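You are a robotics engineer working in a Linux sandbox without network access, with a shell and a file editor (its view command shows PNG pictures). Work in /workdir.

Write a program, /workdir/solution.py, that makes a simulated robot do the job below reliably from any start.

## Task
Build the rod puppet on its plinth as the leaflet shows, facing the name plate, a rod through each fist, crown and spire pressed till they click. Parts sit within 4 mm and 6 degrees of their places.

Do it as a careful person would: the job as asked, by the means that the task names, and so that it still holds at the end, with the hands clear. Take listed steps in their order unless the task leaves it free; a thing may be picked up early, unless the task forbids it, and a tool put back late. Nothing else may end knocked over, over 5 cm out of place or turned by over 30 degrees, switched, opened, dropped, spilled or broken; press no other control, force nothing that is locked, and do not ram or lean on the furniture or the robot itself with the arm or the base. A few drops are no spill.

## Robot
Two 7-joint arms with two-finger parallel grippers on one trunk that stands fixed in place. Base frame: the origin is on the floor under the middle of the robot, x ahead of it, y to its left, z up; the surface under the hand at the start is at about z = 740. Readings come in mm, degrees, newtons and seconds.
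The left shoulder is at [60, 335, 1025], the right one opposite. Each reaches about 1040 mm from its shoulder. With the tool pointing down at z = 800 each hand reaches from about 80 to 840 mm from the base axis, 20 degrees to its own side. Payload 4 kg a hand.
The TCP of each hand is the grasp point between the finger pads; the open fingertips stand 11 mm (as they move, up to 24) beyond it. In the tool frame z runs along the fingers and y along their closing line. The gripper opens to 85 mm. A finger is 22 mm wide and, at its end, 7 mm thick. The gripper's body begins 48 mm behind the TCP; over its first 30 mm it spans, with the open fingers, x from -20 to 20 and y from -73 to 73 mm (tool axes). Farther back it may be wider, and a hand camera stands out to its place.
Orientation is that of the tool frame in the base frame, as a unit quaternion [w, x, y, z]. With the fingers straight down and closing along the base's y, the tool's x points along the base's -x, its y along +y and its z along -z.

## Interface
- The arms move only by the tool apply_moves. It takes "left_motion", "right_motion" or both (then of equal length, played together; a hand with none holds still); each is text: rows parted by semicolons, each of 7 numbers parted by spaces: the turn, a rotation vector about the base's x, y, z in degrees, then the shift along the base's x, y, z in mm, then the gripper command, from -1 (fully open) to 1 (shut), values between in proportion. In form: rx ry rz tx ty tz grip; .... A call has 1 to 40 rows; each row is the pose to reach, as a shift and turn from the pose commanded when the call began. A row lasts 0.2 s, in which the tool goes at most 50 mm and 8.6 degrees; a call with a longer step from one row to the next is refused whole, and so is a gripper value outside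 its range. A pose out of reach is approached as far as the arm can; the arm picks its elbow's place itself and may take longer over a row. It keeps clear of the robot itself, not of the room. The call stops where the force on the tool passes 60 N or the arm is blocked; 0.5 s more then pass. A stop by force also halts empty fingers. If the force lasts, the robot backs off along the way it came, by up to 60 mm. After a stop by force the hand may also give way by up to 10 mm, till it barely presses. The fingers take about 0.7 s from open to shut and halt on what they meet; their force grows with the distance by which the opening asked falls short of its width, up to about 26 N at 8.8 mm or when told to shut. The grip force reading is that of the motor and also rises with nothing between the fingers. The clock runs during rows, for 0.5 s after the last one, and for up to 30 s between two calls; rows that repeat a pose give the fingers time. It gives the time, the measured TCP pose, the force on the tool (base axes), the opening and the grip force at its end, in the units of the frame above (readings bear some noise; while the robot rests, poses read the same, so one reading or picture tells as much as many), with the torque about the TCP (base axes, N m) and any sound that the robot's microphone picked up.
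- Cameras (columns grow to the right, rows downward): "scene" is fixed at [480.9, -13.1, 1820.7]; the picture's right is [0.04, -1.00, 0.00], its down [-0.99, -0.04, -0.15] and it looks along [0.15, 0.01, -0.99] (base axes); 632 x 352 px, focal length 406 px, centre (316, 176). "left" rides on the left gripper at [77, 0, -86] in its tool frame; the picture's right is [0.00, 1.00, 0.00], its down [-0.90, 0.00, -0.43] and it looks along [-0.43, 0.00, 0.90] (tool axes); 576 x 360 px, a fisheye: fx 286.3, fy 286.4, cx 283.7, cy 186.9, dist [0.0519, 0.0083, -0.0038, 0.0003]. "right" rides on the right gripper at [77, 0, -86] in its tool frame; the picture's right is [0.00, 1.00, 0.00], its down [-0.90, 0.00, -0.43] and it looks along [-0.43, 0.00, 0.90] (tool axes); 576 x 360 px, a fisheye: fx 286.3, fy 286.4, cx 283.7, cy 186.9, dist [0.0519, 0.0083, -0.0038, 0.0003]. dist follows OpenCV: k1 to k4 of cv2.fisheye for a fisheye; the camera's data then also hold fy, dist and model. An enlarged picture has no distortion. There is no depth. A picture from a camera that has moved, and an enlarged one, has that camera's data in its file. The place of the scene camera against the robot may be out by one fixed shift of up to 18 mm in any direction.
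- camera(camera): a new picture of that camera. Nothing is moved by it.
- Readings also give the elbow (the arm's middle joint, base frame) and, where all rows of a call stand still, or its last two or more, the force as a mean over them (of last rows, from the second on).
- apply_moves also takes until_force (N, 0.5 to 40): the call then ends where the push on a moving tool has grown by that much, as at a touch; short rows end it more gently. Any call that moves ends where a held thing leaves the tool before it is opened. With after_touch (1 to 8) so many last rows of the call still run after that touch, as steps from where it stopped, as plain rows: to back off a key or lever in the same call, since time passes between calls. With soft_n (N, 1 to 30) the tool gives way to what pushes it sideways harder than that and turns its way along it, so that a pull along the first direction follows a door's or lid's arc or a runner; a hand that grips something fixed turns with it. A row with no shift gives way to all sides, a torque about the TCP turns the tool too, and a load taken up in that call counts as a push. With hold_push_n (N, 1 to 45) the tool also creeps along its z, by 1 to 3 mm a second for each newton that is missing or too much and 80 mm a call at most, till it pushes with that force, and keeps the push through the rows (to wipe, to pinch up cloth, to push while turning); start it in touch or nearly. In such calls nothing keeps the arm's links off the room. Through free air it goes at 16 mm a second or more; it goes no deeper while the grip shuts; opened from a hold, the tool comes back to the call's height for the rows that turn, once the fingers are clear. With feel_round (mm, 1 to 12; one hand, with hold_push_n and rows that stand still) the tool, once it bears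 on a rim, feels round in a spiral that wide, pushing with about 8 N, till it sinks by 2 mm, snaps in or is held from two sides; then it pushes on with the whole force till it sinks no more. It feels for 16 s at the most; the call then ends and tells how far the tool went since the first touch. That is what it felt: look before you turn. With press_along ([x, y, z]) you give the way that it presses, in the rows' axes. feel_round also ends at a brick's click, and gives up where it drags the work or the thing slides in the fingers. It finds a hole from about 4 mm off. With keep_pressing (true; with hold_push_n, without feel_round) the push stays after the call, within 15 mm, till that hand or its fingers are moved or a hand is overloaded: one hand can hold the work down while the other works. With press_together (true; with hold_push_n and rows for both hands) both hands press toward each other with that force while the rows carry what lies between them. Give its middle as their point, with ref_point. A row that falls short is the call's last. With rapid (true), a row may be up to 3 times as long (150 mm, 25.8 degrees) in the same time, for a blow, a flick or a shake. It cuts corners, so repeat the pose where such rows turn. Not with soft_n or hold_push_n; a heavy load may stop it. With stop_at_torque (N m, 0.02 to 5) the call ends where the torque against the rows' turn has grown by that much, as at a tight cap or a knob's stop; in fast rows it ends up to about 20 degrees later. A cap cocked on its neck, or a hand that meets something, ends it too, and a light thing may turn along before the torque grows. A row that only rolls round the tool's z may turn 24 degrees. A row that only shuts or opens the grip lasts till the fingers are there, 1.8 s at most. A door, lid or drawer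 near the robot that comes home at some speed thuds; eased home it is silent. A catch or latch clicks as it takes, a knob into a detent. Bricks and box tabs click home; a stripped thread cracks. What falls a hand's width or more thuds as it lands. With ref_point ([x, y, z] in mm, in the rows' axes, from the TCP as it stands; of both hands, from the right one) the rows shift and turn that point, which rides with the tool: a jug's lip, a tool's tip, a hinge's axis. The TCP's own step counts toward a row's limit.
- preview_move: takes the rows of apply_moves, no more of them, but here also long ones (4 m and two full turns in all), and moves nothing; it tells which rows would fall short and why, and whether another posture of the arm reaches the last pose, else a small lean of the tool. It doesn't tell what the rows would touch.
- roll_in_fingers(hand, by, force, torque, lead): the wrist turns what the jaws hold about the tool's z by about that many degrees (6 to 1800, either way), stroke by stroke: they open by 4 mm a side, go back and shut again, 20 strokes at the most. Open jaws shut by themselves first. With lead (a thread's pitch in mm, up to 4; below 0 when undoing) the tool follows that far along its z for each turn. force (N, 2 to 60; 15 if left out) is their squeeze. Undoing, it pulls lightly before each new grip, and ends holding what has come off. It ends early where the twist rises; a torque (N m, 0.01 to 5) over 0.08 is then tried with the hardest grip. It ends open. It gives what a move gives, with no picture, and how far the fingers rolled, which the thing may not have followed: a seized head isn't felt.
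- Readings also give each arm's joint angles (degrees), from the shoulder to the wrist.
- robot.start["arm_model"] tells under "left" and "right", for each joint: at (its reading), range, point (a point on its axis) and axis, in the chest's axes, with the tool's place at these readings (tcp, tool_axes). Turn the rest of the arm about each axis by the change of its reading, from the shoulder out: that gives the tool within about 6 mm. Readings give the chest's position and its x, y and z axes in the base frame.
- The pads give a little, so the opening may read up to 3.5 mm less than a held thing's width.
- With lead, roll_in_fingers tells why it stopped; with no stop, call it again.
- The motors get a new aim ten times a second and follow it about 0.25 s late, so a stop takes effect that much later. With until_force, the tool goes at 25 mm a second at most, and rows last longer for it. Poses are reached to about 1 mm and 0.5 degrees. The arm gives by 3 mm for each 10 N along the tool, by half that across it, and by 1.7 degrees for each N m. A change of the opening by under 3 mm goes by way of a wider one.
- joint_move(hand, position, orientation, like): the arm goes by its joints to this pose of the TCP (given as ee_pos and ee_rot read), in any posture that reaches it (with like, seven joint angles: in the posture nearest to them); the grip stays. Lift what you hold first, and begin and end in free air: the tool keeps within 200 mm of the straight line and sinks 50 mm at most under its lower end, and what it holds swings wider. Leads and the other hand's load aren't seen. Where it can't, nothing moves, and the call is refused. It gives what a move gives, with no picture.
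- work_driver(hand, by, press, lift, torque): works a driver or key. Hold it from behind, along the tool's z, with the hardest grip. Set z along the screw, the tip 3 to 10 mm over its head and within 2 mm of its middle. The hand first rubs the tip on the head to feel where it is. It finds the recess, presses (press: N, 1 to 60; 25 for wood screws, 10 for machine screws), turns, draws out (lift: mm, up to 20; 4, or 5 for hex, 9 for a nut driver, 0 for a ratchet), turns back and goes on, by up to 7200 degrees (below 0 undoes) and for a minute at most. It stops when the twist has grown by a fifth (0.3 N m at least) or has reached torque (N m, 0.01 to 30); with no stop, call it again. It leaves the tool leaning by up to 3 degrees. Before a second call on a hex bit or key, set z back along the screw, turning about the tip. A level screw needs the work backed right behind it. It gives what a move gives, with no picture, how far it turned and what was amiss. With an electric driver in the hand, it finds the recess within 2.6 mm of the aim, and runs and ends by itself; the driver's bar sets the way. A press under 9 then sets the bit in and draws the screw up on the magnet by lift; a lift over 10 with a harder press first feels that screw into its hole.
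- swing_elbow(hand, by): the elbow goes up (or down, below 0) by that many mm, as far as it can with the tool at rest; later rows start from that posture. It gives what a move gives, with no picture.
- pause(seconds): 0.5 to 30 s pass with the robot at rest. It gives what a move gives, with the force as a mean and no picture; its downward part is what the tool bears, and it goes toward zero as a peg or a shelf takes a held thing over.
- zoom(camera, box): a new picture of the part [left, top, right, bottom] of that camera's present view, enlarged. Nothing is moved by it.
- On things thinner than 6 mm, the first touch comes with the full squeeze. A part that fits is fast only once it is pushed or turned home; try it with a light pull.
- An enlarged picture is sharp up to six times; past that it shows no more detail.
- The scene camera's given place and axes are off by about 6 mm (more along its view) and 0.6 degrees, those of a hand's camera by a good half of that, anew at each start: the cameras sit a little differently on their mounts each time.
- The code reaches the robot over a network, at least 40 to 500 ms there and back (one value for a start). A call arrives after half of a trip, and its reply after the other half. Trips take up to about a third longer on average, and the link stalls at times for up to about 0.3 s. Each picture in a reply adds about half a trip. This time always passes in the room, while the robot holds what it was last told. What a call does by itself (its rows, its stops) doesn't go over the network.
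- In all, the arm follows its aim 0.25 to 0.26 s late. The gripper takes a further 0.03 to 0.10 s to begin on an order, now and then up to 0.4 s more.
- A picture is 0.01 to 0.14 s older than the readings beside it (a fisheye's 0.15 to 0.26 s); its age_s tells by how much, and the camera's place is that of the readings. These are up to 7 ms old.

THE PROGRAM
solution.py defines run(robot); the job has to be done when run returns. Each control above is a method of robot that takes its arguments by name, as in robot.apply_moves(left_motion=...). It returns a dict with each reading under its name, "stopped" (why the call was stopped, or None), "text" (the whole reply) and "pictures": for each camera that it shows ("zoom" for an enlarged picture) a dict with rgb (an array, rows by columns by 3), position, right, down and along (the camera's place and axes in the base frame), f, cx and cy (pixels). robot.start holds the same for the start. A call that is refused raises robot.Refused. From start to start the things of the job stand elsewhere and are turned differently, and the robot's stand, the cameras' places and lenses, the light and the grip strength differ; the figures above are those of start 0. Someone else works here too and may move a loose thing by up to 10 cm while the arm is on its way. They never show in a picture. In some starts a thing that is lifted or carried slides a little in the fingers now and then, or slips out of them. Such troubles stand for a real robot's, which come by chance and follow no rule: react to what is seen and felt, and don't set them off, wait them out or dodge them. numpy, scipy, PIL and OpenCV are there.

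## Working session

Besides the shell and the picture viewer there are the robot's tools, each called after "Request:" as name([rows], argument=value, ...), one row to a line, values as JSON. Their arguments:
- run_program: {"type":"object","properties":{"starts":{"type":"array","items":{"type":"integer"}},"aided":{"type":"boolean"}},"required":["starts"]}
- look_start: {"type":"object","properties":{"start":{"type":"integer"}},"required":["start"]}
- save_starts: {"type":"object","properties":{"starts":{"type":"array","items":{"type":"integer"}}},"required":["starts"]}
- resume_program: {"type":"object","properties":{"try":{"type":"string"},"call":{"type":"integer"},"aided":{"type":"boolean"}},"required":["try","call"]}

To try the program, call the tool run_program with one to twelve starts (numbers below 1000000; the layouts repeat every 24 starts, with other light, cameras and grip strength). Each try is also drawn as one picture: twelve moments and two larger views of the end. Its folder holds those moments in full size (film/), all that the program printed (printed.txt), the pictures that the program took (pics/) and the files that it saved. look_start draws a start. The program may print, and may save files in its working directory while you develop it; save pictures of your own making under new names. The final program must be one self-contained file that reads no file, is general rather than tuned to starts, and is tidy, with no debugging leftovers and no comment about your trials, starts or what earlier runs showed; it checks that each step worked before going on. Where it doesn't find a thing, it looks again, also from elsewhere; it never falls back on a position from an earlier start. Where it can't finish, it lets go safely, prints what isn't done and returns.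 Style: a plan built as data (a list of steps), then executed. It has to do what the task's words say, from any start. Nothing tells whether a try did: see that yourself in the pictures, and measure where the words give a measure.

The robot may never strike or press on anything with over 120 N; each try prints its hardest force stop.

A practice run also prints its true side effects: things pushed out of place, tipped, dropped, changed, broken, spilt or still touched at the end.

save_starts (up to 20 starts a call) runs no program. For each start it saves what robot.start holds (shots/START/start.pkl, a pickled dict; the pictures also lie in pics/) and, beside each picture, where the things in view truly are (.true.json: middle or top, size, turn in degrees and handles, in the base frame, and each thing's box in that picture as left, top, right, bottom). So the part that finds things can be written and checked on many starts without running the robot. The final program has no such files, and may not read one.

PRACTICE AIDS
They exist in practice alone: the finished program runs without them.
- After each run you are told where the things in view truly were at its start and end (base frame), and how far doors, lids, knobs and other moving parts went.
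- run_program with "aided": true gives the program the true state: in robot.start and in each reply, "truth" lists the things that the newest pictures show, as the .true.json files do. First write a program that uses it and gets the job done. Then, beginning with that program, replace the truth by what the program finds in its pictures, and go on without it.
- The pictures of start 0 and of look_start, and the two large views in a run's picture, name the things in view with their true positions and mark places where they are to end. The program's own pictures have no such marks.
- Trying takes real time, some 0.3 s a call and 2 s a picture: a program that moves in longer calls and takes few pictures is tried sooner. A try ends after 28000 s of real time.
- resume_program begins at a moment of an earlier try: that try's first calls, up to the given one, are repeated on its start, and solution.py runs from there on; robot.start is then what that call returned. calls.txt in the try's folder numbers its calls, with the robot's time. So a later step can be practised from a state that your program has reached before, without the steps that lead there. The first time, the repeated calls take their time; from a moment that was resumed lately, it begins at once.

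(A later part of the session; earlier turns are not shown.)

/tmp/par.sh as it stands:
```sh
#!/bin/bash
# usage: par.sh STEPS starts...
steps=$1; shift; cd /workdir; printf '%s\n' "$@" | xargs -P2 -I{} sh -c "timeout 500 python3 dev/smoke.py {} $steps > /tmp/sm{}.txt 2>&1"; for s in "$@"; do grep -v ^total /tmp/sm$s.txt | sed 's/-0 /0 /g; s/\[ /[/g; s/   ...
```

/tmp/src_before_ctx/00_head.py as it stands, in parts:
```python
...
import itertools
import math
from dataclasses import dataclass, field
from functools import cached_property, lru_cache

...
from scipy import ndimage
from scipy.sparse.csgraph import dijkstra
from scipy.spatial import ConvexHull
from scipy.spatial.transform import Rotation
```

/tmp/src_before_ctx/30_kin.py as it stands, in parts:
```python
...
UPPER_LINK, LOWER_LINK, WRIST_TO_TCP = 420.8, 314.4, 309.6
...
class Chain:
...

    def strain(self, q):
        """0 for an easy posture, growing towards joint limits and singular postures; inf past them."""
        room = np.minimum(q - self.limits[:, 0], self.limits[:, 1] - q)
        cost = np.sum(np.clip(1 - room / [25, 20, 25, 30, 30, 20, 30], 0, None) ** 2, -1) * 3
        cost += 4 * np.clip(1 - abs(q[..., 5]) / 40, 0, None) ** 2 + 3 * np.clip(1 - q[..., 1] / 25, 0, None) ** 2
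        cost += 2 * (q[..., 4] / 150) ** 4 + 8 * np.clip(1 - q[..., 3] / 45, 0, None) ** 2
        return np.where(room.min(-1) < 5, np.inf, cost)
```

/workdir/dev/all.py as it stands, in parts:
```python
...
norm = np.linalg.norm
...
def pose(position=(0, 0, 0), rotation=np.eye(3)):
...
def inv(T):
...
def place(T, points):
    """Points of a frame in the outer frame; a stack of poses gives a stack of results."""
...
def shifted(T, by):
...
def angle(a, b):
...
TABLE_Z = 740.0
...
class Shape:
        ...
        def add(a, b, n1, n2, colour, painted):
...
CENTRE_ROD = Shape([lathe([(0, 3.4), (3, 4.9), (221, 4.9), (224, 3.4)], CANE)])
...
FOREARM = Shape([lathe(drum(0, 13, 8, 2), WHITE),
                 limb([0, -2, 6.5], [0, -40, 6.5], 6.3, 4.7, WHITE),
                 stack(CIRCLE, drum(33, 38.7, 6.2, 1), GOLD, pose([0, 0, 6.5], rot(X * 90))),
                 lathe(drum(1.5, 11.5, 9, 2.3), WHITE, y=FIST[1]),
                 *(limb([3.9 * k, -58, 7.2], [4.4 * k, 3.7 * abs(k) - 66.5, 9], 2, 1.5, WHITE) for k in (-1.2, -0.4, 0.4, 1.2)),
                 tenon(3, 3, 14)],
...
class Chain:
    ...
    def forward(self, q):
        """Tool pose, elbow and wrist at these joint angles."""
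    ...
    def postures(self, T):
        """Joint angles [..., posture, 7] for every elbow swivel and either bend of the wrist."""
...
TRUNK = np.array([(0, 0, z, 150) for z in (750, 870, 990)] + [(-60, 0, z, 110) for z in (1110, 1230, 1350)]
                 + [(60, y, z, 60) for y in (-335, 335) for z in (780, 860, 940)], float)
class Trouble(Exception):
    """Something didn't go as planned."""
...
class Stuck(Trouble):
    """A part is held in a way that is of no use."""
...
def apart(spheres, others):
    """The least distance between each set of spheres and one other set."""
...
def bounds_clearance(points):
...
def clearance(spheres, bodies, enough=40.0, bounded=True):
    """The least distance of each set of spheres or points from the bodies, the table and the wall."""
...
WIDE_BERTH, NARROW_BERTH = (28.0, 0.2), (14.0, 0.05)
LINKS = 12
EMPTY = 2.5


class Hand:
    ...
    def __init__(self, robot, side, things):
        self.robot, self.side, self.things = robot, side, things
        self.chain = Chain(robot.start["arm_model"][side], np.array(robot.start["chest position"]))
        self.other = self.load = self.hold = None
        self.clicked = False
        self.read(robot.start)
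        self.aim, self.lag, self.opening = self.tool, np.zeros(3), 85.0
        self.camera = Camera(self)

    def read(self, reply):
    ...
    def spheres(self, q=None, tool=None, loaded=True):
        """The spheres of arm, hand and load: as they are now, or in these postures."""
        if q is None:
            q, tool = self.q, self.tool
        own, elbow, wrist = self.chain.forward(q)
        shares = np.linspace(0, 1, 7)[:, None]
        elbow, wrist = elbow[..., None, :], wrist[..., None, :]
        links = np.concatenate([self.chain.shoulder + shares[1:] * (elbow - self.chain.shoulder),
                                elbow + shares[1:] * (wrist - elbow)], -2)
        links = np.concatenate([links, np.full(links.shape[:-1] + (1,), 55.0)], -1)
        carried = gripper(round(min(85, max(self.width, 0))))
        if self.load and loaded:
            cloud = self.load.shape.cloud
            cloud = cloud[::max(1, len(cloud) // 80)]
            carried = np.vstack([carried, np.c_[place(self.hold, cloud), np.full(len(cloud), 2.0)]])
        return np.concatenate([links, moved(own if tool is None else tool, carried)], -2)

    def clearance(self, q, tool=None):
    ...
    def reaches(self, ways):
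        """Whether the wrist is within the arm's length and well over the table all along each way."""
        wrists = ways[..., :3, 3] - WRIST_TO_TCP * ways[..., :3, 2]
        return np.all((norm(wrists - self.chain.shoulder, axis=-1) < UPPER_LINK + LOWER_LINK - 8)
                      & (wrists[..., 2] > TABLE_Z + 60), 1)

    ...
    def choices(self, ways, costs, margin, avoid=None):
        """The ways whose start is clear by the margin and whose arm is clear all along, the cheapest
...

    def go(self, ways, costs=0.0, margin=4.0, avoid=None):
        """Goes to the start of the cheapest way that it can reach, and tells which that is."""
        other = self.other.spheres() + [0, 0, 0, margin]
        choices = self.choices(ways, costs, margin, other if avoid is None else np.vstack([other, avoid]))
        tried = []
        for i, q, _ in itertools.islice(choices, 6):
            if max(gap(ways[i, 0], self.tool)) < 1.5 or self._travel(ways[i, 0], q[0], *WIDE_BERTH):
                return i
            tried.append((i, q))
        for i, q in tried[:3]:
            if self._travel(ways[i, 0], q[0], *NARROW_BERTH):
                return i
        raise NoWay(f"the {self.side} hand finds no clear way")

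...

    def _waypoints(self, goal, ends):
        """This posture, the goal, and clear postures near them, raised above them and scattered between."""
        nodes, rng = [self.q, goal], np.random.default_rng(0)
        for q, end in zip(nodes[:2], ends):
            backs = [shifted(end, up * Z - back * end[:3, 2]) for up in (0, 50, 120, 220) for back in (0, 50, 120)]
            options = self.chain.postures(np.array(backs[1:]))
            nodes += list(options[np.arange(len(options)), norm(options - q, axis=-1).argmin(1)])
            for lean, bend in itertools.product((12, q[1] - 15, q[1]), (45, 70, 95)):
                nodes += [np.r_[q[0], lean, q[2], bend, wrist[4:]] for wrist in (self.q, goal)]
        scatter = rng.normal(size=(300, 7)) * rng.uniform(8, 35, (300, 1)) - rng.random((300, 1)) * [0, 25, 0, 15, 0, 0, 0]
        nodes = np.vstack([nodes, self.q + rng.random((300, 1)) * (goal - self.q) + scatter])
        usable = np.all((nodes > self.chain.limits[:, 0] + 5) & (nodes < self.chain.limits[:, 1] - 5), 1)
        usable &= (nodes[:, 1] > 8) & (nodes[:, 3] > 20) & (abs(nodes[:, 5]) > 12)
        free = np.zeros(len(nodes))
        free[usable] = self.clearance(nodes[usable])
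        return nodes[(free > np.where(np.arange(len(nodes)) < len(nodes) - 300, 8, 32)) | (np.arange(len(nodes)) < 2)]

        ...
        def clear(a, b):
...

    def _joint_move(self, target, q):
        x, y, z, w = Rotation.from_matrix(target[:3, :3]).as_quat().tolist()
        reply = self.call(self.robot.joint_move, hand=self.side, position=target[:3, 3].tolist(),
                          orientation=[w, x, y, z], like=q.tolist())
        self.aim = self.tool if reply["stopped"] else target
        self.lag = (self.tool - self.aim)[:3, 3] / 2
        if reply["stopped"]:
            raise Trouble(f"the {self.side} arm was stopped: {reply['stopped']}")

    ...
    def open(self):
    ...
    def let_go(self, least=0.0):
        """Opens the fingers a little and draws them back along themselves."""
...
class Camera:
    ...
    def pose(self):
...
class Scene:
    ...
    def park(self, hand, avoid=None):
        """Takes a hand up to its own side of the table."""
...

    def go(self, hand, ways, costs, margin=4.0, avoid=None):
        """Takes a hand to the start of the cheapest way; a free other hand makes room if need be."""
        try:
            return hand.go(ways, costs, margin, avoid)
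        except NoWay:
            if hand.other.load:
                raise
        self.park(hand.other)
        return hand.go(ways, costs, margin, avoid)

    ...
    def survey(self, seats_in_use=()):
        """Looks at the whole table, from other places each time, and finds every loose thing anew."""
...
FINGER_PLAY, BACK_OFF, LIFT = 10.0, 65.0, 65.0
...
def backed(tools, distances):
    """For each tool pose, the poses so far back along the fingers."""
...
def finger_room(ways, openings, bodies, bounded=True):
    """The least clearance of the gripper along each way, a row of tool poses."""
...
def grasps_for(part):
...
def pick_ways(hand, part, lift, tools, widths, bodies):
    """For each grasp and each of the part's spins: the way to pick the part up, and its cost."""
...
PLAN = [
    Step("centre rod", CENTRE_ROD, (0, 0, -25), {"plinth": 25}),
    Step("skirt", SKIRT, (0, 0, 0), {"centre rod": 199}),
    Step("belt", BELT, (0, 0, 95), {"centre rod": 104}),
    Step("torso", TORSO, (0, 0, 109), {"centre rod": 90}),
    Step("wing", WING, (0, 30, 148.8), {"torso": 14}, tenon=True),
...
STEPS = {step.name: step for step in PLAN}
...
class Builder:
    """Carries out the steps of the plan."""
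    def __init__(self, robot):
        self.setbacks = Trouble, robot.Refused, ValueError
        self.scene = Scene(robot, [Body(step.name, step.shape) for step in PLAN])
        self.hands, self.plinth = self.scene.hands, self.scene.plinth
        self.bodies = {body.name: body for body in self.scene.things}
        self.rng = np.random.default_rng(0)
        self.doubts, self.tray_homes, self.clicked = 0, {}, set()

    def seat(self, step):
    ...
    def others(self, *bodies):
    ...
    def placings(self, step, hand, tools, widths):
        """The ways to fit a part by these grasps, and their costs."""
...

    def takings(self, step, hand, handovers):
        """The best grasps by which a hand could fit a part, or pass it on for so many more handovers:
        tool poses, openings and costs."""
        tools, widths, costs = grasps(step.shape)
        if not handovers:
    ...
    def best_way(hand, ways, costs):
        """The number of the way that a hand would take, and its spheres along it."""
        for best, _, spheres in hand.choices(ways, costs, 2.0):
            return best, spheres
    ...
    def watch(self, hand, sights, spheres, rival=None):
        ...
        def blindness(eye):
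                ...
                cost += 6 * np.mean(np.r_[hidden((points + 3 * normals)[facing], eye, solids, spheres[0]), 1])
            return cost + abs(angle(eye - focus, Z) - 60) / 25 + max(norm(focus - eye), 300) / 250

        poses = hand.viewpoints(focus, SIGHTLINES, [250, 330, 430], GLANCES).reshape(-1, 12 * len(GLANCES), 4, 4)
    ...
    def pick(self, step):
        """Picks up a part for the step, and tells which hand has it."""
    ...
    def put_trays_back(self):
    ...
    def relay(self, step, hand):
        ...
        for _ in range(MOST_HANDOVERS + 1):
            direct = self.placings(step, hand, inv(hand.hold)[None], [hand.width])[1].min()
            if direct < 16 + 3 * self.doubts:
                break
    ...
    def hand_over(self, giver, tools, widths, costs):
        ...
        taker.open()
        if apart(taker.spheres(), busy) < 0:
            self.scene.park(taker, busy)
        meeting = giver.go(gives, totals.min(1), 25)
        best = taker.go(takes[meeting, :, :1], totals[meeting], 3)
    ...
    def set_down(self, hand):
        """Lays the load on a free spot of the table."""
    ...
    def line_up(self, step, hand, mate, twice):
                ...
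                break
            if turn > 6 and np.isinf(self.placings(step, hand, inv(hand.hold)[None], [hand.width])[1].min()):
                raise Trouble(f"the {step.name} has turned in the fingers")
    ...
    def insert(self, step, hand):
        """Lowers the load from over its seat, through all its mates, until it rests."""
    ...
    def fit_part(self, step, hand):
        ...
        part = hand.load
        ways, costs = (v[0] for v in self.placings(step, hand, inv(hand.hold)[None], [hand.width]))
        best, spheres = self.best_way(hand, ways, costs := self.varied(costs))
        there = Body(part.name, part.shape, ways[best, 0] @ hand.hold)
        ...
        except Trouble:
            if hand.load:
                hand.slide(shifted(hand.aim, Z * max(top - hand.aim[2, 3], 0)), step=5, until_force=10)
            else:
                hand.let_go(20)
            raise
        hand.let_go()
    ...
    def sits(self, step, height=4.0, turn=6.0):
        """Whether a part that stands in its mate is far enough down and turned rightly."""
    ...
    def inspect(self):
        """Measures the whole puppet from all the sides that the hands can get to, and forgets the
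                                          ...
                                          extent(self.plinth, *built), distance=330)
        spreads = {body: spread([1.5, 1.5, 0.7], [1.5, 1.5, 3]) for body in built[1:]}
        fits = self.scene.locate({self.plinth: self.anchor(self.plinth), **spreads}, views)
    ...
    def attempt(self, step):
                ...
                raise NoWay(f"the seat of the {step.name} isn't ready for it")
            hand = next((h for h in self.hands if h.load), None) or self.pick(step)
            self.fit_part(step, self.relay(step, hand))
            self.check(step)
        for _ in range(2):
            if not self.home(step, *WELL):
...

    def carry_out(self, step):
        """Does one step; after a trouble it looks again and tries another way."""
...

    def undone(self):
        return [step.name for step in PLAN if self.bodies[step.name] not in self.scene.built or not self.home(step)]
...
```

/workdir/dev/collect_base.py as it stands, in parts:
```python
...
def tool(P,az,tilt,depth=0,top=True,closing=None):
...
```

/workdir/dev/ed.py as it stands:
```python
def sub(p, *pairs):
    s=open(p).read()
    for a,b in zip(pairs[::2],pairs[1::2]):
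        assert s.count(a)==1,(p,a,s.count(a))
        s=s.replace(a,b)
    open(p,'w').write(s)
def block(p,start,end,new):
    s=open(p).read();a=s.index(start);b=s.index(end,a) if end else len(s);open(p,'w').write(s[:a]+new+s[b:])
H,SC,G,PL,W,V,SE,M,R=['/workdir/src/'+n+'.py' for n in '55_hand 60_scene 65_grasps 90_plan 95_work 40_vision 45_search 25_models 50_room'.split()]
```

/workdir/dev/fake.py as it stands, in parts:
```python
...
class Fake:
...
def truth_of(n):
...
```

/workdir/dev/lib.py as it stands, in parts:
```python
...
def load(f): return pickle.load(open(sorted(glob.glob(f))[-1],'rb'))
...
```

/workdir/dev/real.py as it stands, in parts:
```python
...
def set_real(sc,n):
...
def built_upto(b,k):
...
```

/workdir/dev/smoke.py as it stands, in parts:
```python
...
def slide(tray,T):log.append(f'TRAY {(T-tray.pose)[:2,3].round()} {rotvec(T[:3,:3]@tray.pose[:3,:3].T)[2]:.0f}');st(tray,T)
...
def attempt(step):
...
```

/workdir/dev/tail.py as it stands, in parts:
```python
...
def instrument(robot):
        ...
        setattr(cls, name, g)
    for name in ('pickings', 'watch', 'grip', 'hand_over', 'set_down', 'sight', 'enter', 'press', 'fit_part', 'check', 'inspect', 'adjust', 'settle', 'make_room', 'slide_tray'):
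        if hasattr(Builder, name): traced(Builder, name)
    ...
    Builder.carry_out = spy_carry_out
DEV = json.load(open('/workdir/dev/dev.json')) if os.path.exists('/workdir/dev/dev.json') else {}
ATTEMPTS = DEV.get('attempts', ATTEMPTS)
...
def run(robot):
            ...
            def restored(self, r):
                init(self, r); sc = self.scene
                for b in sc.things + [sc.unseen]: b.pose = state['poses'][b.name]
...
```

```bash
cd /workdir; cat > dev/routes.py <<'EOF'
from real import *
_S={}
def problem(f):
    d=pickle.load(open(f,'rb'))
    if d['n'] not in _S:
        robot=Fake(d['n']);_S[d['n']]=Builder(robot)
    b=_S[d['n']];sc=b.scene
    for x in sc.things+[sc.unseen]: x.pose=d['poses'][x.name]
    for h in sc.hands:
        h.q,h.tool,h.width,l,h.hold=d['hands'][h.side];h.load=l and b.bodies[l]
    return d,next(h for h in sc.hands if h.side==d['side'])
def which(h,q):
    s=h.spheres(q);o={b.name:clearance(s,[b],60.,False) for b in h.obstacles};o['bounds']=(bounds_clearance(s[:,:3])-s[:,3]).min();o['other']=apart(s,h.other.spheres());o['trunk']=apart(s[6:],TRUNK)
    k=min(o,key=o.get);return f'{k} {o[k]:.0f}'
if __name__=='__main__':
    for f in sorted(glob.glob('/tmp/routes/*.pkl')):
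        d,h=problem(f)
        if d['r'] is None: print(f[12:-4],h.side,h.load and h.load.name,d['a'],h.q.round().astype(int),which(h,h.q),'->',d['goal'].round().astype(int),which(h,d['goal']),f"{d['t']:.1f}s")
    T=[(len(d['r']),d['t']) for f in glob.glob('/tmp/routes/*.pkl') if (d:=pickle.load(open(f,'rb')))['r']];print(len(T),np.mean(T,0),np.max(T,0))
EOF
python3 dev/routes.py | sed 's/  */ /g'
```

```text
14_4,5,6,7_012 right collar (28.0, 0.2) [ 32 71 0 41 45 41 -69] wing 40 -> [ 24 33 -17 82 60 53 -87] wing 7 1.6s
14_4,5,6,7_013 right collar (28.0, 0.2) [ 32 71 0 41 45 41 -69] wing 40 -> [ 34 32 0 82 50 47 -81] wing 7 1.6s
14_4,5,6,7_014 right collar (28.0, 0.2) [ 32 71 0 41 45 41 -69] wing 40 -> [ 6 31 -36 90 70 44 -80] wing 7 1.6s
14_4,5,6,7_015 right collar (28.0, 0.2) [ 32 71 0 41 45 41 -69] wing 40 -> [ 16 29 -19 90 60 37 -75] wing 7 1.4s
14_4,5,6,7_017 left None (28.0, 0.2) [ -2 41 -40 45 9 66 41] plinth 60 -> [ 18 51 -13 83 -56 36 -16] other 27 3.3s
14_4,5,6,7_028 right right upper arm (28.0, 0.2) [-25 52 -12 63 12 79 5] limb tray 32 -> [ 37 56 0 114 -29 -82 -86] wing 14 4.1s
14_4,5,6,7_029 right right upper arm (28.0, 0.2) [-25 52 -12 63 12 79 5] limb tray 32 -> [ 29 57 -12 114 -27 -86 -77] wing 14 4.5s
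14_4,5,6,7_030 right right upper arm (14.0, 0.05) [-25 52 -12 63 12 79 5] limb tray 32 -> [ 37 56 0 114 -29 -82 -86] wing 14 4.8s
14_4,5,6,7_031 right right upper arm (14.0, 0.05) [-25 52 -12 63 12 79 5] limb tray 32 -> [ 29 57 -12 114 -27 -86 -77] wing 14 5.3s
15_4,5,6,7_007 right None (28.0, 0.2) [-23 47 0 82 -58 90 78] bounds 29 -> [-21 63 -22 87 -87 47 147] left hand rod 35 2.8s
15_4,5,6,7_013 right collar (28.0, 0.2) [ 38 78 -41 49 -63 -41 86] other 24 -> [-24 23 -24 116 -83 41 127] wing 7 1.7s
15_4,5,6,7_014 right collar (28.0, 0.2) [ 38 78 -41 49 -63 -41 86] other 24 -> [ -5 21 0 116 -87 50 129] wing 7 1.5s
15_4,5,6,7_015 right collar (28.0, 0.2) [ 38 78 -41 49 -63 -41 86] other 24 -> [-22 30 -19 103 -65 56 121] wing 7 1.5s
15_4,5,6,7_016 right collar (28.0, 0.2) [ 38 78 -41 49 -63 -41 86] other 24 -> [ -9 29 0 103 -72 64 125] wing 7 1.6s
15_4,5,6,7_017 right collar (28.0, 0.2) [ 38 78 -41 49 -63 -41 86] other 24 -> [-23 18 -31 126 65 -27 -36] wing 7 1.6s
15_4,5,6,7_018 right collar (28.0, 0.2) [ 38 78 -41 49 -63 -41 86] other 24 -> [ 27 18 31 126 -109 45 132] wing 7 1.6s
15_4,5,6,7_019 right collar (14.0, 0.05) [ 38 78 -41 49 -63 -41 86] other 24 -> [-24 23 -24 116 -83 41 127] wing 7 1.5s
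15_4,5,6,7_020 right collar (14.0, 0.05) [ 38 78 -41 49 -63 -41 86] other 24 -> [ -5 21 0 116 -87 50 129] wing 7 1.6s
15_4,5,6,7_021 right collar (14.0, 0.05) [ 38 78 -41 49 -63 -41 86] other 24 -> [-22 30 -19 103 -65 56 121] wing 7 1.5s
15_4,5,6,7_024 left None (28.0, 0.2) [ -83 21 -93 109 18 46 -132] plinth 60 -> [ 31 65 -58 101 -35 -62 -149] other 33 4.4s
19_4,5,6,7_013 left None (28.0, 0.2) [ -6 44 -26 52 -27 73 -2] plinth 60 -> [71 42 0 86 73 34 44] other 34 3.0s
19_4,5,6,7_014 left None (28.0, 0.2) [ -6 44 -26 52 -27 73 -2] plinth 60 -> [ 63 42 -15 86 82 41 41] other 29 3.1s
19_4,5,6,7_015 left None (28.0, 0.2) [ -6 44 -26 52 -27 73 -2] plinth 60 -> [ 62 45 -14 106 -58 -48 119] trunk 26 3.7s
19_4,5,6,7_016 left None (28.0, 0.2) [ -6 44 -26 52 -27 73 -2] plinth 60 -> [ 54 47 -28 106 -58 -56 125] trunk 26 3.8s
19_4,5,6,7_029 right right upper arm (28.0, 0.2) [-10 55 -12 54 10 69 102] right hand rod 3 -> [ 36 64 -22 90 -49 -88 -57] wing 14 3.1s
19_4,5,6,7_030 right right upper arm (28.0, 0.2) [-10 55 -12 54 10 69 102] right hand rod 3 -> [ 30 67 -33 90 -43 -94 -51] wing 14 3.7s
1_4,5,6,7_017 right None (28.0, 0.2) [ 37 67 -10 125 -40 -105 26] other 17 -> [ -17 65 -57 68 -112 -100 5] limb tray 27 1.3s
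1_4,5,6,7_018 right None (28.0, 0.2) [ 37 67 -10 125 -40 -105 26] other 17 -> [ -14 61 -47 68 -119 -94 8] limb tray 27 1.2s
1_4,5,6,7_019 right None (28.0, 0.2) [ 37 67 -10 125 -40 -105 26] other 17 -> [ 7 53 0 68 28 76 26] left hand rod 18 1.9s
1_4,5,6,7_020 right None (28.0, 0.2) [ 37 67 -10 125 -40 -105 26] other 17 -> [ 1 54 -12 68 36 80 20] left hand rod 18 2.2s
1_4,5,6,7_021 right None (28.0, 0.2) [ 37 67 -10 125 -40 -105 26] other 17 -> [-21 42 -15 83 12 57 -48] limb tray 31 1.9s
1_4,5,6,7_022 right None (28.0, 0.2) [ 37 67 -10 125 -40 -105 26] other 17 -> [-21 42 -15 83 12 57 132] limb tray 31 1.8s
72 [3.14 0.86] [4. 7.31]
```

```bash
cd /workdir; cat > dev/t32.py <<'EOF'
from routes import *
LEVERS=np.array([1,1,0.7,0.8,0.45,0.5,0.3])
def steady(self,q):
    return (np.all((q > self.chain.limits[:, 0] + 5) & (q < self.chain.limits[:, 1] - 5), -1)
            & (q[..., 1] > 8) & (q[..., 3] > 20) & (abs(q[..., 5]) > 12))
def lures(self,q,end,other,rng):
    backs = [shifted(end, up * Z - back * end[:3, 2]) for up,back in ((120,0),(120,120),(0,120),(220,0),(50,50),(220,120))]
    options = self.chain.postures(np.array(backs))
    yield from options[np.arange(len(options)), norm(options - q, axis=-1).argmin(1)]
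    while True:
        kind=rng.random()
        if kind<.25: yield q+rng.normal(size=7)*30
        elif kind<.6:
            yield np.where(rng.random(7)<.5,q,other)*[1,0,1,0,1,1,1]+[0,rng.uniform(10,45),0,rng.uniform(35,100),0,0,0]+rng.normal(size=7)*[20,0,20,0,10,10,10]
        else: yield q+rng.random(7)*(other-q)+rng.normal(size=7)*rng.uniform(8,35)-rng.random()*np.array([0,25,0,15,0,0,0])
def route(self, goal, margin, slope, N=120):
    error = self.tool[:3, 3] - self.chain.forward(self.q)[0][:3, 3]
    ends, rooms = (self.tool, self.chain.forward(goal)[0]), (self.clearance(self.q, self.tool), self.clearance(goal))
    def advance(a, b):
        q = np.linspace(a, b, int(abs((b - a)*LEVERS).max() / 1.2) + 3)
        tools = shifted(self.chain.forward(q)[0], error * np.exp(-abs(q - self.q).max(1, keepdims=True) / 20))
        need = np.minimum(margin, np.min([room - 2 + slope * norm((tools - end)[:, :3, 3], axis=1) for end, room in zip(ends, rooms)], 0))
        for k in range(1, len(q), 12):
            blocked = self.clearance(q[k:k + 12], tools[k:k + 12]) < need[k:k + 12]
            if blocked.any():
                way=q[1:max(1,int(0.8*(k + blocked.argmax())))]
                way=way[steady(self,way)]
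                return False, way[-1] if len(way)>2 else None
        return True, b
    if advance(self.q, goal)[0]: return [self.q, goal]
    rng=np.random.default_rng(0)
    trees=[[[self.q]],[[goal]]];L=[lures(self,self.q,ends[0],goal,rng),lures(self,goal,ends[1],self.q,rng)]
    def grow(tree,target):
        path=min(tree,key=lambda p:norm((p[-1]-target)*LEVERS))
        done,q=advance(path[-1],target)
        if q is not None: tree.append(path+[q])
        return done,q
    for k in range(N):
        a=k%2
        target=next(q for q in L[a] if steady(self,q))
        q=grow(trees[a],target)[1]
        if q is not None and grow(trees[1-a],q)[0]:
            path=trees[0][-1]+trees[1][-1][-2::-1];short=[path[0]];i=0
            while i<len(path)-1:
                i=next(j for j in range(len(path)-1,i,-1) if j==i+1 or advance(path[i],path[j])[0]);short.append(path[i])
            self.k=k
            return short
    return None
def length(r): return r and sum(abs(np.diff(r,axis=0)).max(1))
if __name__=='__main__':
  rows=[]
  for f in sorted(glob.glob('/tmp/routes/*.pkl')):
    d,h=problem(f);h.clearance(h.q);t=time.time();r=route(h,d['goal'],*d['a']);t=time.time()-t
    if d['r'] is None or r is None: print(f[12:-4],d['a'][0],'old',d['r'] and len(d['r']),'new',r and (len(r),round(length(r)),h.k),f'{t:.1f}s')
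    else: rows.append((len(d['r']),len(r),length(d['r']),length(r),d['t'],t))
  print(len(rows),np.mean(rows,0),np.max(rows,0))
EOF
time python3 dev/t32.py
```

```text
14_4,5,6,7_012 28.0 old None new (4, 86, 22) 0.4s
14_4,5,6,7_013 28.0 old None new (4, 80, 22) 0.4s
14_4,5,6,7_014 28.0 old None new (3, 80, 22) 0.4s
14_4,5,6,7_015 28.0 old None new (4, 70, 22) 0.4s
14_4,5,6,7_017 28.0 old None new (4, 112, 17) 0.2s
14_4,5,6,7_028 28.0 old None new None 2.0s
14_4,5,6,7_029 28.0 old None new None 2.0s
14_4,5,6,7_030 14.0 old None new None 1.8s
14_4,5,6,7_031 14.0 old None new (6, 264, 65) 1.9s
15_4,5,6,7_007 28.0 old None new (4, 71, 52) 0.5s
15_4,5,6,7_013 28.0 old None new None 1.8s
15_4,5,6,7_014 28.0 old None new None 1.8s
15_4,5,6,7_015 28.0 old None new None 1.9s
15_4,5,6,7_016 28.0 old None new None 1.9s
15_4,5,6,7_017 28.0 old None new None 1.9s
15_4,5,6,7_018 28.0 old None new None 1.8s
15_4,5,6,7_019 14.0 old None new (6, 208, 81) 1.4s
15_4,5,6,7_020 14.0 old None new (6, 167, 54) 1.3s
15_4,5,6,7_021 14.0 old None new (6, 132, 34) 0.7s
15_4,5,6,7_024 28.0 old None new None 1.6s
19_4,5,6,7_013 28.0 old None new None 1.4s
19_4,5,6,7_014 28.0 old None new None 1.3s
19_4,5,6,7_015 28.0 old None new None 1.4s
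19_4,5,6,7_016 28.0 old None new None 1.4s
19_4,5,6,7_017 28.0 old 4 new None 1.7s
19_4,5,6,7_020 28.0 old 3 new None 1.7s
19_4,5,6,7_029 28.0 old None new (4, 204, 15) 0.5s
19_4,5,6,7_030 28.0 old None new (4, 210, 15) 0.6s
1_4,5,6,7_017 28.0 old None new None 1.1s
1_4,5,6,7_018 28.0 old None new None 1.7s
1_4,5,6,7_019 28.0 old None new None 1.7s
1_4,5,6,7_020 28.0 old None new None 1.5s
1_4,5,6,7_021 28.0 old None new None 1.5s
1_4,5,6,7_022 28.0 old None new None 1.8s
1_4,5,6,7_023 14.0 old 4 new None 1.6s
69 [  3.12   3.49  90.02 123.12   0.83   0.29] [  4.     6.   180.85 268.12   7.31   3.55]
real	1m9.120s
user	1m7.437s
sys	0m1.532s
```

```bash
cd /workdir; cat > dev/t33.py <<'EOF'
from t32 import *
for f in sorted(glob.glob('/tmp/routes/*.pkl')):
    d,h=problem(f)
    if d['r'] is None and int(f[-7:-4]) in {'14':(28,30),'15':(13,24),'19':(13,15),'1_':(17,19,21)}[f[12:14]]:
        out=[]
        for a in (WIDE_BERTH,NARROW_BERTH):
            t=time.time();r=route(h,d['goal'],*a,N=500);out.append((r and (len(r),round(length(r)),h.k),round(time.time()-t,1)))
        o=h.other;oq=o.q.round();o.q=np.array([-30*-o.chain.outward,20,0,60,0,60,0.]);o.tool=o.chain.forward(o.q)[0]
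        r=route(h,d['goal'],*WIDE_BERTH);print(f[12:-4],out,'| other away:',r and (len(r),round(length(r))),oq)
EOF
time python3 dev/t33.py
```

```text
14_4,5,6,7_028 [((6, 294, 130), 5.9), ((5, 231, 130), 1.9)] | other away: (4, 172) [ 16.  25. -20.  83.   3.  37. -37.]
14_4,5,6,7_030 [((6, 294, 130), 2.0), ((5, 231, 130), 1.9)] | other away: (4, 172) [ 16.  25. -20.  83.   3.  37. -37.]
15_4,5,6,7_013 [((6, 218, 169), 2.2), ((6, 208, 81), 1.1)] | other away: (4, 145) [-31.  19. -55.  94. -33.  47. -75.]
15_4,5,6,7_024 [((4, 149, 133), 1.7), ((3, 162, 72), 1.0)] | other away: (3, 149) [-31.  26. -22. 123. -85.  45. 140.]
19_4,5,6,7_013 [(None, 3.7), (None, 3.8)] | other away: (2, 100) [ 11.  34. -36. 112. -62. -48.  52.]
19_4,5,6,7_015 [((5, 195, 189), 1.7), ((5, 174, 469), 3.8)] | other away: (2, 121) [ 11.  34. -36. 112. -62. -48.  52.]
1_4,5,6,7_017 [((8, 167, 400), 3.4), ((6, 136, 150), 1.5)] | other away: (3, 76) [ 36.  50.  26.  70.  99. -70.  40.]
1_4,5,6,7_019 [((6, 290, 159), 1.7), ((5, 318, 158), 1.7)] | other away: (4, 225) [ 36.  50.  26.  70.  99. -70.  40.]
1_4,5,6,7_021 [((6, 281, 381), 3.5), ((4, 216, 259), 2.4)] | other away: (4, 250) [ 36.  50.  26.  70.  99. -70.  40.]
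real	0m47.891s
user	0m46.306s
sys	0m1.540s
```

```bash
cd /workdir; cat > /tmp/e3.py <<'EOF'
import sys; sys.path.insert(0,'/workdir/dev')
from ed import *
block(H,'    def _waypoints(self','    def _joint_move(','''    def _lures(self, q, other, rng):
        """Postures towards which a route may leave its end q: drawn back and up, folded, and scattered."""
        end = self.chain.forward(q)[0]
        options = self.chain.postures(np.array([shifted(end, up * Z - back * end[:3, 2]) for up, back in RETREATS]))
        yield from options[np.arange(len(options)), norm(options - q, axis=-1).argmin(1)]
        while True:
            folded = np.where(rng.random(7) < 0.5, q, other) + rng.normal(size=7) * [20, 0, 20, 0, 10, 10, 10]
            folded[[1, 3]] = rng.uniform([10, 35], [45, 100])
            yield folded
            yield (q + rng.random(7) * (other - q) + rng.normal(size=7) * rng.uniform(8, 35)
                   - rng.random() * np.array([0, 25, 0, 15, 0, 0, 0]))
            yield q + rng.normal(size=7) * 30

    def _route(self, goal, margin, slope):
        """Postures from here to the goal with straight ways between them, or None.  The ways are clear
        by the margin, and by less towards both ends.  Paths grow from both ends till two of them meet."""
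        error = self.tool[:3, 3] - self.chain.forward(self.q)[0][:3, 3]
        ends, rooms = (self.tool, self.chain.forward(goal)[0]), (self.clearance(self.q, self.tool), self.clearance(goal))

        def advance(a, b):
            """The posture b if the way there is clear, else one well short of the obstacle, or None."""
            q = np.linspace(a, b, int(abs((b - a) * SWEEPS).max() / 1.2) + 3)
            tools = shifted(self.chain.forward(q)[0], error * np.exp(-abs(q - self.q).max(1, keepdims=True) / 20))
            need = np.minimum(margin, np.min([room - 2 + slope * norm((tools - end)[:, :3, 3], axis=1)
                                              for end, room in zip(ends, rooms)], 0))
            for k in range(1, len(q), 12):
                blocked = self.clearance(q[k:k + 12], tools[k:k + 12]) < need[k:k + 12]
                if blocked.any():
                    return next(filter(self.chain.steady, q[3:int(0.8 * (k + blocked.argmax()))][::-1]), None)
            return b

        def grow(paths, target):
            path = min(paths, key=lambda path: norm((path[-1] - target) * SWEEPS))
            if (q := advance(path[-1], target)) is not None:
                paths.append([*path, q])
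            return q

        def straightened(path):
            k = next((k for k in range(len(path) - 1, 1, -1) if advance(path[0], path[k]) is path[k]), 1)
            return path[:1] + (straightened(path[k:]) if len(path) > 1 else [])

        if advance(self.q, goal) is goal:
            return [self.q, goal]
        trees = [[self.q]], [[goal]]
        lures = [filter(self.chain.steady, self._lures(*pair, self.rng)) for pair in ((self.q, goal), (goal, self.q))]
        for side in (0, 1) * 130:
            q = grow(trees[side], next(lures[side]))
            if q is not None and grow(trees[1 - side], q) is q:
                return straightened(trees[0][-1] + trees[1][-1][-2::-1])
        return None

''')
sub(H,'''LINKS = 12
''','''RETREATS = ((120, 0), (120, 120), (0, 120), (220, 0), (50, 50), (220, 120))
SWEEPS = np.array([1, 1, 0.7, 0.8, 0.5, 0.5, 0.35])
LINKS = 12
''','''        self.clicked = False
        self.read(''','''        self.clicked, self.rng = False, np.random.default_rng(0)
        self.read(''',
'''        """Whether the wrist is within the arm's length and well over the table all along each way."""''',
'''        """Whether the wrist is within the arm's length and well clear of things all along each way."""''',
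'''        return np.all((norm(wrists - self.chain.shoulder, axis=-1) < UPPER_LINK + LOWER_LINK - 8)
                      & (wrists[..., 2] > TABLE_Z + 60), 1)''',
'''        within = np.all(norm(wrists - self.chain.shoulder, axis=-1) < UPPER_LINK + LOWER_LINK - 8, 1)
        within[within] = clearance(wrists[within], self.obstacles, 80.0) > LINK_RADIUS + 16
        return within''',
'''(1,), 55.0)]''','''(1,), LINK_RADIUS)]''',
'''LINKS = 12
''','''LINKS, LINK_RADIUS = 12, 55.0
''',
'''    def go(self, ways, costs=0.0, margin=4.0, avoid=None):''','''    def go(self, ways, costs=0.0, margin=MARGIN, avoid=None):''',
'''EMPTY = 2.5
''','''MARGIN, EMPTY = 3.0, 2.5
''')
sub('/workdir/src/30_kin.py','''    def strain(self, q):''','''    def steady(self, q):
        """Whether the arm can halt in a posture: clear of its limits and of singular ones."""
        return (np.all((q > self.limits[:, 0] + 5) & (q < self.limits[:, 1] - 5))
                and q[1] > 8 and q[3] > 20 and abs(q[5]) > 12)

    def strain(self, q):''')
sub('/workdir/src/00_head.py','from scipy.sparse.csgraph import dijkstra\n','','import math\n','import math\nfrom collections import Counter\n')
sub(SC,'margin=4.0, avoid=None):\n        """Takes a hand to the start','margin=MARGIN, avoid=None):\n        """Takes a hand to the start',
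'''    def go(self, hand, ways''','''    def park_both(self):
        """Parks both hands, in whichever order they get past each other."""
        for hand in self.hands + self.hands[:1]:
            with contextlib.suppress(NoWay):
                self.park(hand)

    def go(self, hand, ways''')
sub(W,'hand.choices(ways, costs, 2.0)','hand.choices(ways, costs, MARGIN)',
'''            return cost + abs(angle(eye - focus, Z) - 60) / 25 + max(norm(focus - eye), 300) / 250
''','''            crossing = max((focus - eye)[1] * hand.chain.outward, 0)
            return cost + abs(angle(eye - focus, Z) - 60) / 25 + max(norm(focus - eye), 300) / 250 + crossing / 150
''',
'''    def takings(self''','''    def placings_as_held(self, step, hand):
        return [v[0] for v in self.placings(step, hand, inv(hand.hold)[None], [hand.width])]

    def takings(self''',
'''            direct = self.placings(step, hand, inv(hand.hold)[None], [hand.width])[1].min()
''','''            ways, costs = self.placings_as_held(step, hand)
            direct = next((costs[best] for best, _, _ in hand.choices(ways, costs, MARGIN)), np.inf)
''',
'''np.isinf(self.placings(step, hand, inv(hand.hold)[None], [hand.width])[1].min())''','''np.isinf(self.placings_as_held(step, hand)[1].min())''',
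'''        ways, costs = (v[0] for v in self.placings(step, hand, inv(hand.hold)[None], [hand.width]))
''','''        ways, costs = self.placings_as_held(step, hand)
''',
'''        if apart(taker.spheres(), busy) < 0:
            self.scene.park(taker, busy)
''','''        self.scene.park(taker, busy)
''',
'''            if hand.load:
                hand.slide(shifted(hand.aim, Z * max(top - hand.aim[2, 3], 0)), step=5, until_force=10)
            else:
                hand.let_go(20)
''','''            up = shifted(hand.aim, Z * max(top - hand.aim[2, 3], 0))
            if not hand.load or hand.slide(up, step=5, until_force=10)["stopped"]:
                hand.let_go(20)
''',
'''for body in built[1:]}''','''for body in built if body.shape is not CENTRE_ROD}''',
'''            hand = next((h for h in self.hands if h.load), None) or self.pick(step)
''','''            hand = next((h for h in self.hands if h.load), None) or self.pick(step)
            if hand.load.name != step.name:
                raise Stuck(f"the {hand.load.name} has to wait")
''')
block(W,'    def carry_out(self','    def undone(self','''    def recover(self, due):
        """Gets ready for a new attempt after the troubles that there have been."""
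        if NoWay in self.troubles:
            self.scene.park_both()
        for hand in self.hands:
            if hand.load and (Stuck in self.troubles or self.doubts == 4):
                self.set_down(hand)
                self.troubles.add(Lost)
            hand.open()
        if Lost in self.troubles:
            self.scene.survey([(step.shape, step.seat) for step in due])
        self.troubles.clear()

    def carry_out(self, goal):
        """Does a step, and again any earlier one whose part comes off meanwhile.  After a trouble it
        looks again and tries another way."""
        steps, failures = PLAN[:PLAN.index(goal) + 1], Counter()
        while due := [step for step in steps if self.bodies[step.name] not in self.scene.built]:
            step, self.doubts = due[0], failures[due[0].name]
            if self.doubts == ATTEMPTS:
                raise Trouble(f"the {step.name} couldn't be fitted")
            try:
                if self.troubles:
                    self.recover(due)
                else:
                    self.attempt(step)
                    self.scene.built.append(self.bodies[step.name])
            except self.setbacks as trouble:
                print(f"{step.name}: {trouble}")
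                self.troubles.add(type(trouble))
                failures[step.name] += 1
        self.doubts = 0
        try:
            self.put_trays_back()
        except self.setbacks as trouble:
            self.troubles.add(type(trouble))

    def finish(self):
        """Looks the puppet over, and does those steps again whose parts have moved since."""
        self.inspect()
        self.scene.built = [body for body in self.scene.built if self.sits(STEPS[body.name], 3, 4.5)]
        self.carry_out(PLAN[-1])

''')
sub(W,'''        self.doubts, self.tray_homes, self.clicked = 0, {}, set()
''','''        self.troubles, self.doubts, self.tray_homes, self.clicked = {Lost}, 0, {}, set()
''')
s=open('/workdir/dev/smoke.py').read().replace("log=[]\n","log=[];b.troubles=set()\n");open('/workdir/dev/smoke.py','w').write(s)
s=open('/workdir/dev/tail.py').read().replace("init(self, r); sc = self.scene","init(self, r); sc = self.scene; self.troubles = set()").replace("'make_room', 'slide_tray')","'make_room', 'slide_tray', 'recover')");open('/workdir/dev/tail.py','w').write(s)
EOF
python3 /tmp/e3.py; rm /tmp/routes/*; (time dev/par.sh 4,5,6,7 15 14 19 1 ) 2>&1 | cut -c1-250; python3 dev/routes.py | sed 's/  */ /g'
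```

```text
15 wing cpu 12 sim 119 TRAY [-0. 0] 28 | l at[85 33 57] z[0 0.7 -0.7] y[-1 0 -0] w26 | l at[-9 0 81] z[0.7 0 -0.7] y[0 -1 0] w8 | TRAY [-0. 0] -28 | l at[82 36 59] z[0.3 0.4 -0.9] y[0.9 -0.5 0 ] w26
15 collar cpu 4 sim 66 r at[3 12 23] z[-0.2 -0.8 -0.5] y[-1 0.3 0 ] w34
15 left upper arm cpu 23 sim 132 r at[51 18 -38] z[-0.1 -1 0 ] y[0 0 1] w15 | l at[-7 0 -5] z[0.7 0 0.7] y[0 1 0] w16 | r at[45 0 -33] z[-0.3 0 -1 ] y[0 1 0] w17
15 right upper arm cpu 7 sim 100 r at[-8 16 -1] z[0.3 -1 0 ] y[0 0 1] w27 | l at[39 0 -4] z[-0.9 0 -0.5] y[0 1 0] w15
14 wing cpu 10 sim 124 TRAY [0. 0] -28 | l at[88 36 59] z[-0.3 0.4 -0.9] y[-0.9 -0.5 0 ] w26 | r at[13 0 75] z[-1 0 -0.3] y[0 1 -0] w8 | TRAY [-0. -0] 28 | l at[85 39 61] z[0 0.3 -1 ] y[1 0 0] w26
14 collar cpu 2 sim 65 r at[-4 7 26] z[0.4 -0.6 -0.7] y[-0.9 -0.5 0 ] w34
14 left upper arm cpu 19 sim 102 r at[-4 18 -1] z[0 -1 0] y[0 0 -1] w27 | l at[40 -19 -38] z[0.5 0.9 0 ] y[0 0 1] w15
14 right upper arm cpu 5 sim 60 r at[44 21 -38] z[0.2 -1 0 ] y[0 0 -1] w15
19 wing cpu 7 sim 108 TRAY [-75. -0] -28 | l at[88 36 59] z[-0.3 0.4 -0.9] y[-0.9 -0.5 0 ] w26 | r at[11 0 79] z[-0.9 0 -0.5] y[0 1 -0] w8 | TRAY [75. -0] 28 | l at[82 40 52] z[0.6 0.4 -0.7] y[-0.5 0.9 0 ] w26
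19 collar cpu 3 sim 60 r at[-12 3 23] z[0.8 -0.2 -0.5] y[-0.3 -1 0 ] w34
19 left upper arm cpu 32 sim 131 r at[49 20 -37] z[0 -1 -0] y[0 0 -1] w15 | l at[-7 0 -5] z[0.7 0 0.7] y[0 1 0] w16 | r at[46 0 -34] z[-0.5 0 -0.9] y[0 1 0] w17
19 right upper arm cpu 2 sim 67 r at[47 21 -38] z[0 -1 0] y[0 0 -1] w15
1 wing cpu 6 sim 105 TRAY [0. 0] -28 | l at[88 40 67] z[-0.4 0.3 -0.9] y[-0.5 -0.9 0 ] w26 | r at[40 0 62] z[-0.9 0 -0.5] y[0 1 0] w8 | TRAY [-0. 0] 28 | l at[87 39 61] z[-0.1 0.2 -1 ] y[0.9 0.5 0 ] w26
1 collar cpu 4 sim 60 r at[-2 -4 28] z[0.1 0.2 -1 ] y[0.9 -0.5 0 ] w34
1 left upper arm cpu 15 sim 71 r at[42 -19 -44] z[0 1 0] y[0.9 0 0.4] w31
1 right upper arm cpu 28 sim 104 r at[37 -5 -58] z[0 0.3 1 ] y[1 0 -0] w31 | l at[33 0 9] z[-1 0 -0.3] y[0 -1 0] w15

real	1m41.099s
user	2m50.305s
sys	0m11.152s
19_4,5,6,7_012 left None (28.0, 0.2) [ -2 48 -36 39 -10 81 -44] plinth 60 -> [ 63 42 -15 86 82 41 41] other 29 2.3s
1_4,5,6,7_017 right None (28.0, 0.2) [ 37 67 -10 125 -40 -105 26] other 19 -> [ -17 65 -57 68 -112 -100 5] limb tray 27 2.3s
1_4,5,6,7_018 right None (28.0, 0.2) [ 37 67 -10 125 -40 -105 26] other 19 -> [ -14 61 -47 68 -119 -94 8] limb tray 27 2.3s
1_4,5,6,7_019 right None (28.0, 0.2) [ 37 67 -10 125 -40 -105 26] other 19 -> [ 7 53 0 68 28 76 26] left hand rod 18 2.2s
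1_4,5,6,7_020 right None (28.0, 0.2) [ 37 67 -10 125 -40 -105 26] other 19 -> [ 1 54 -12 68 36 80 20] left hand rod 18 2.2s
1_4,5,6,7_021 right None (28.0, 0.2) [ 37 67 -10 125 -40 -105 26] other 19 -> [-21 42 -15 83 12 57 -48] limb tray 31 2.2s
1_4,5,6,7_022 right None (28.0, 0.2) [ 37 67 -10 125 -40 -105 26] other 19 -> [-21 42 -15 83 12 57 132] limb tray 31 2.5s
1_4,5,6,7_023 right None (14.0, 0.05) [ 37 67 -10 125 -40 -105 26] other 19 -> [ -17 65 -57 68 -112 -100 5] limb tray 27 2.2s
1_4,5,6,7_024 right None (14.0, 0.05) [ 37 67 -10 125 -40 -105 26] other 19 -> [ -14 61 -47 68 -119 -94 8] limb tray 27 2.3s
1_4,5,6,7_025 right None (14.0, 0.05) [ 37 67 -10 125 -40 -105 26] other 19 -> [ 7 53 0 68 28 76 26] left hand rod 18 2.4s
69 [3.54 0.27] [5. 3.24]
```

```bash
cd /workdir; cat > dev/t34.py <<'EOF'
from real import *
robot=Fake(17);b=Builder(robot);sc=b.scene;set_real(sc,17);built_upto(b,8)
for p in sc.loose:
    if p.shape is FOREARM:
        print(p.name,p.centre,place(inv(sc.trays[0].pose),p.pose[:3,3]),p.pose[:3,:3].T, 'min z',place(p.pose,p.shape.cloud)[:,2].min())
        tools,w,own=grasps_for(p);print(len(tools))
        for h in sc.hands:
            ways,costs=pick_ways(h,p,LIFT,tools,w,sc.known);print(h.side,np.isfinite(costs).sum(),(costs+own[:,None]).min())
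        free=finger_room(backed(p.pose@tools,[0,8,20]),w+FINGER_PLAY,b.others(p));print((free>1).sum(),(free>0).sum(),(free>-1).sum())
print([x for x in truth_of(17) if x['name']=='forearm'])
EOF
python3 dev/t34.py; git status 2>/dev/null | head -1; mv src src_new; cp -r /tmp/src_before_ctx src; python3 dev/t34.py | head -12; rm -r src; mv src_new src
```

```text
left forearm [ 657.51 -309.88  778.65] [-84.77  -0.49  39.54] [[ 0.   -1.   -0.  ]
 [ 1.    0.    0.01]
 [-0.01 -0.    1.  ]] min z 765.525068546088
1186
left 0 inf
right 95 1.0511344025792413
148 150 152
right forearm [ 633.   -369.    746.76] [ -1.33 -39.06   6.94] [[-0.26 -0.18 -0.95]
 [ 0.56 -0.83  0.  ]
 [-0.79 -0.53  0.31]] min z 740.0
1964
left 0 inf
right 0 inf
0 0 0
[{'name': 'forearm', 'centre': [658.0, -311.0, 776.0], 'size': [18.0, 74.0, 27.0], 'yaw': -90.0, 'tilt': 3, 'foot_top_z': [761.0, 792.0], 'box': [13, 195, 34, 235]}, {'name': 'forearm', 'centre': [633.0, -369.0, 766.0], 'size': [18.0, 74.0, 27.0], 'yaw': -146.0, 'tilt': 15, 'foot_top_z': [743.0, 789.0], 'box': [-9, 183, 13, 213]}]
left forearm [ 657.51 -309.88  778.65] [-84.77  -0.49  39.54] [[ 0.   -1.   -0.  ]
 [ 1.    0.    0.01]
 [-0.01 -0.    1.  ]] min z 765.525068546088
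1502
left 22 1.5271580557433528
right 143 1.0511344025792413
207 214 224
right forearm [ 633.   -369.    746.76] [ -1.33 -39.06   6.94] [[-0.26 -0.18 -0.95]
 [ 0.56 -0.83  0.  ]
 [-0.79 -0.53  0.31]] min z 740.0
2280
left 0 inf
```

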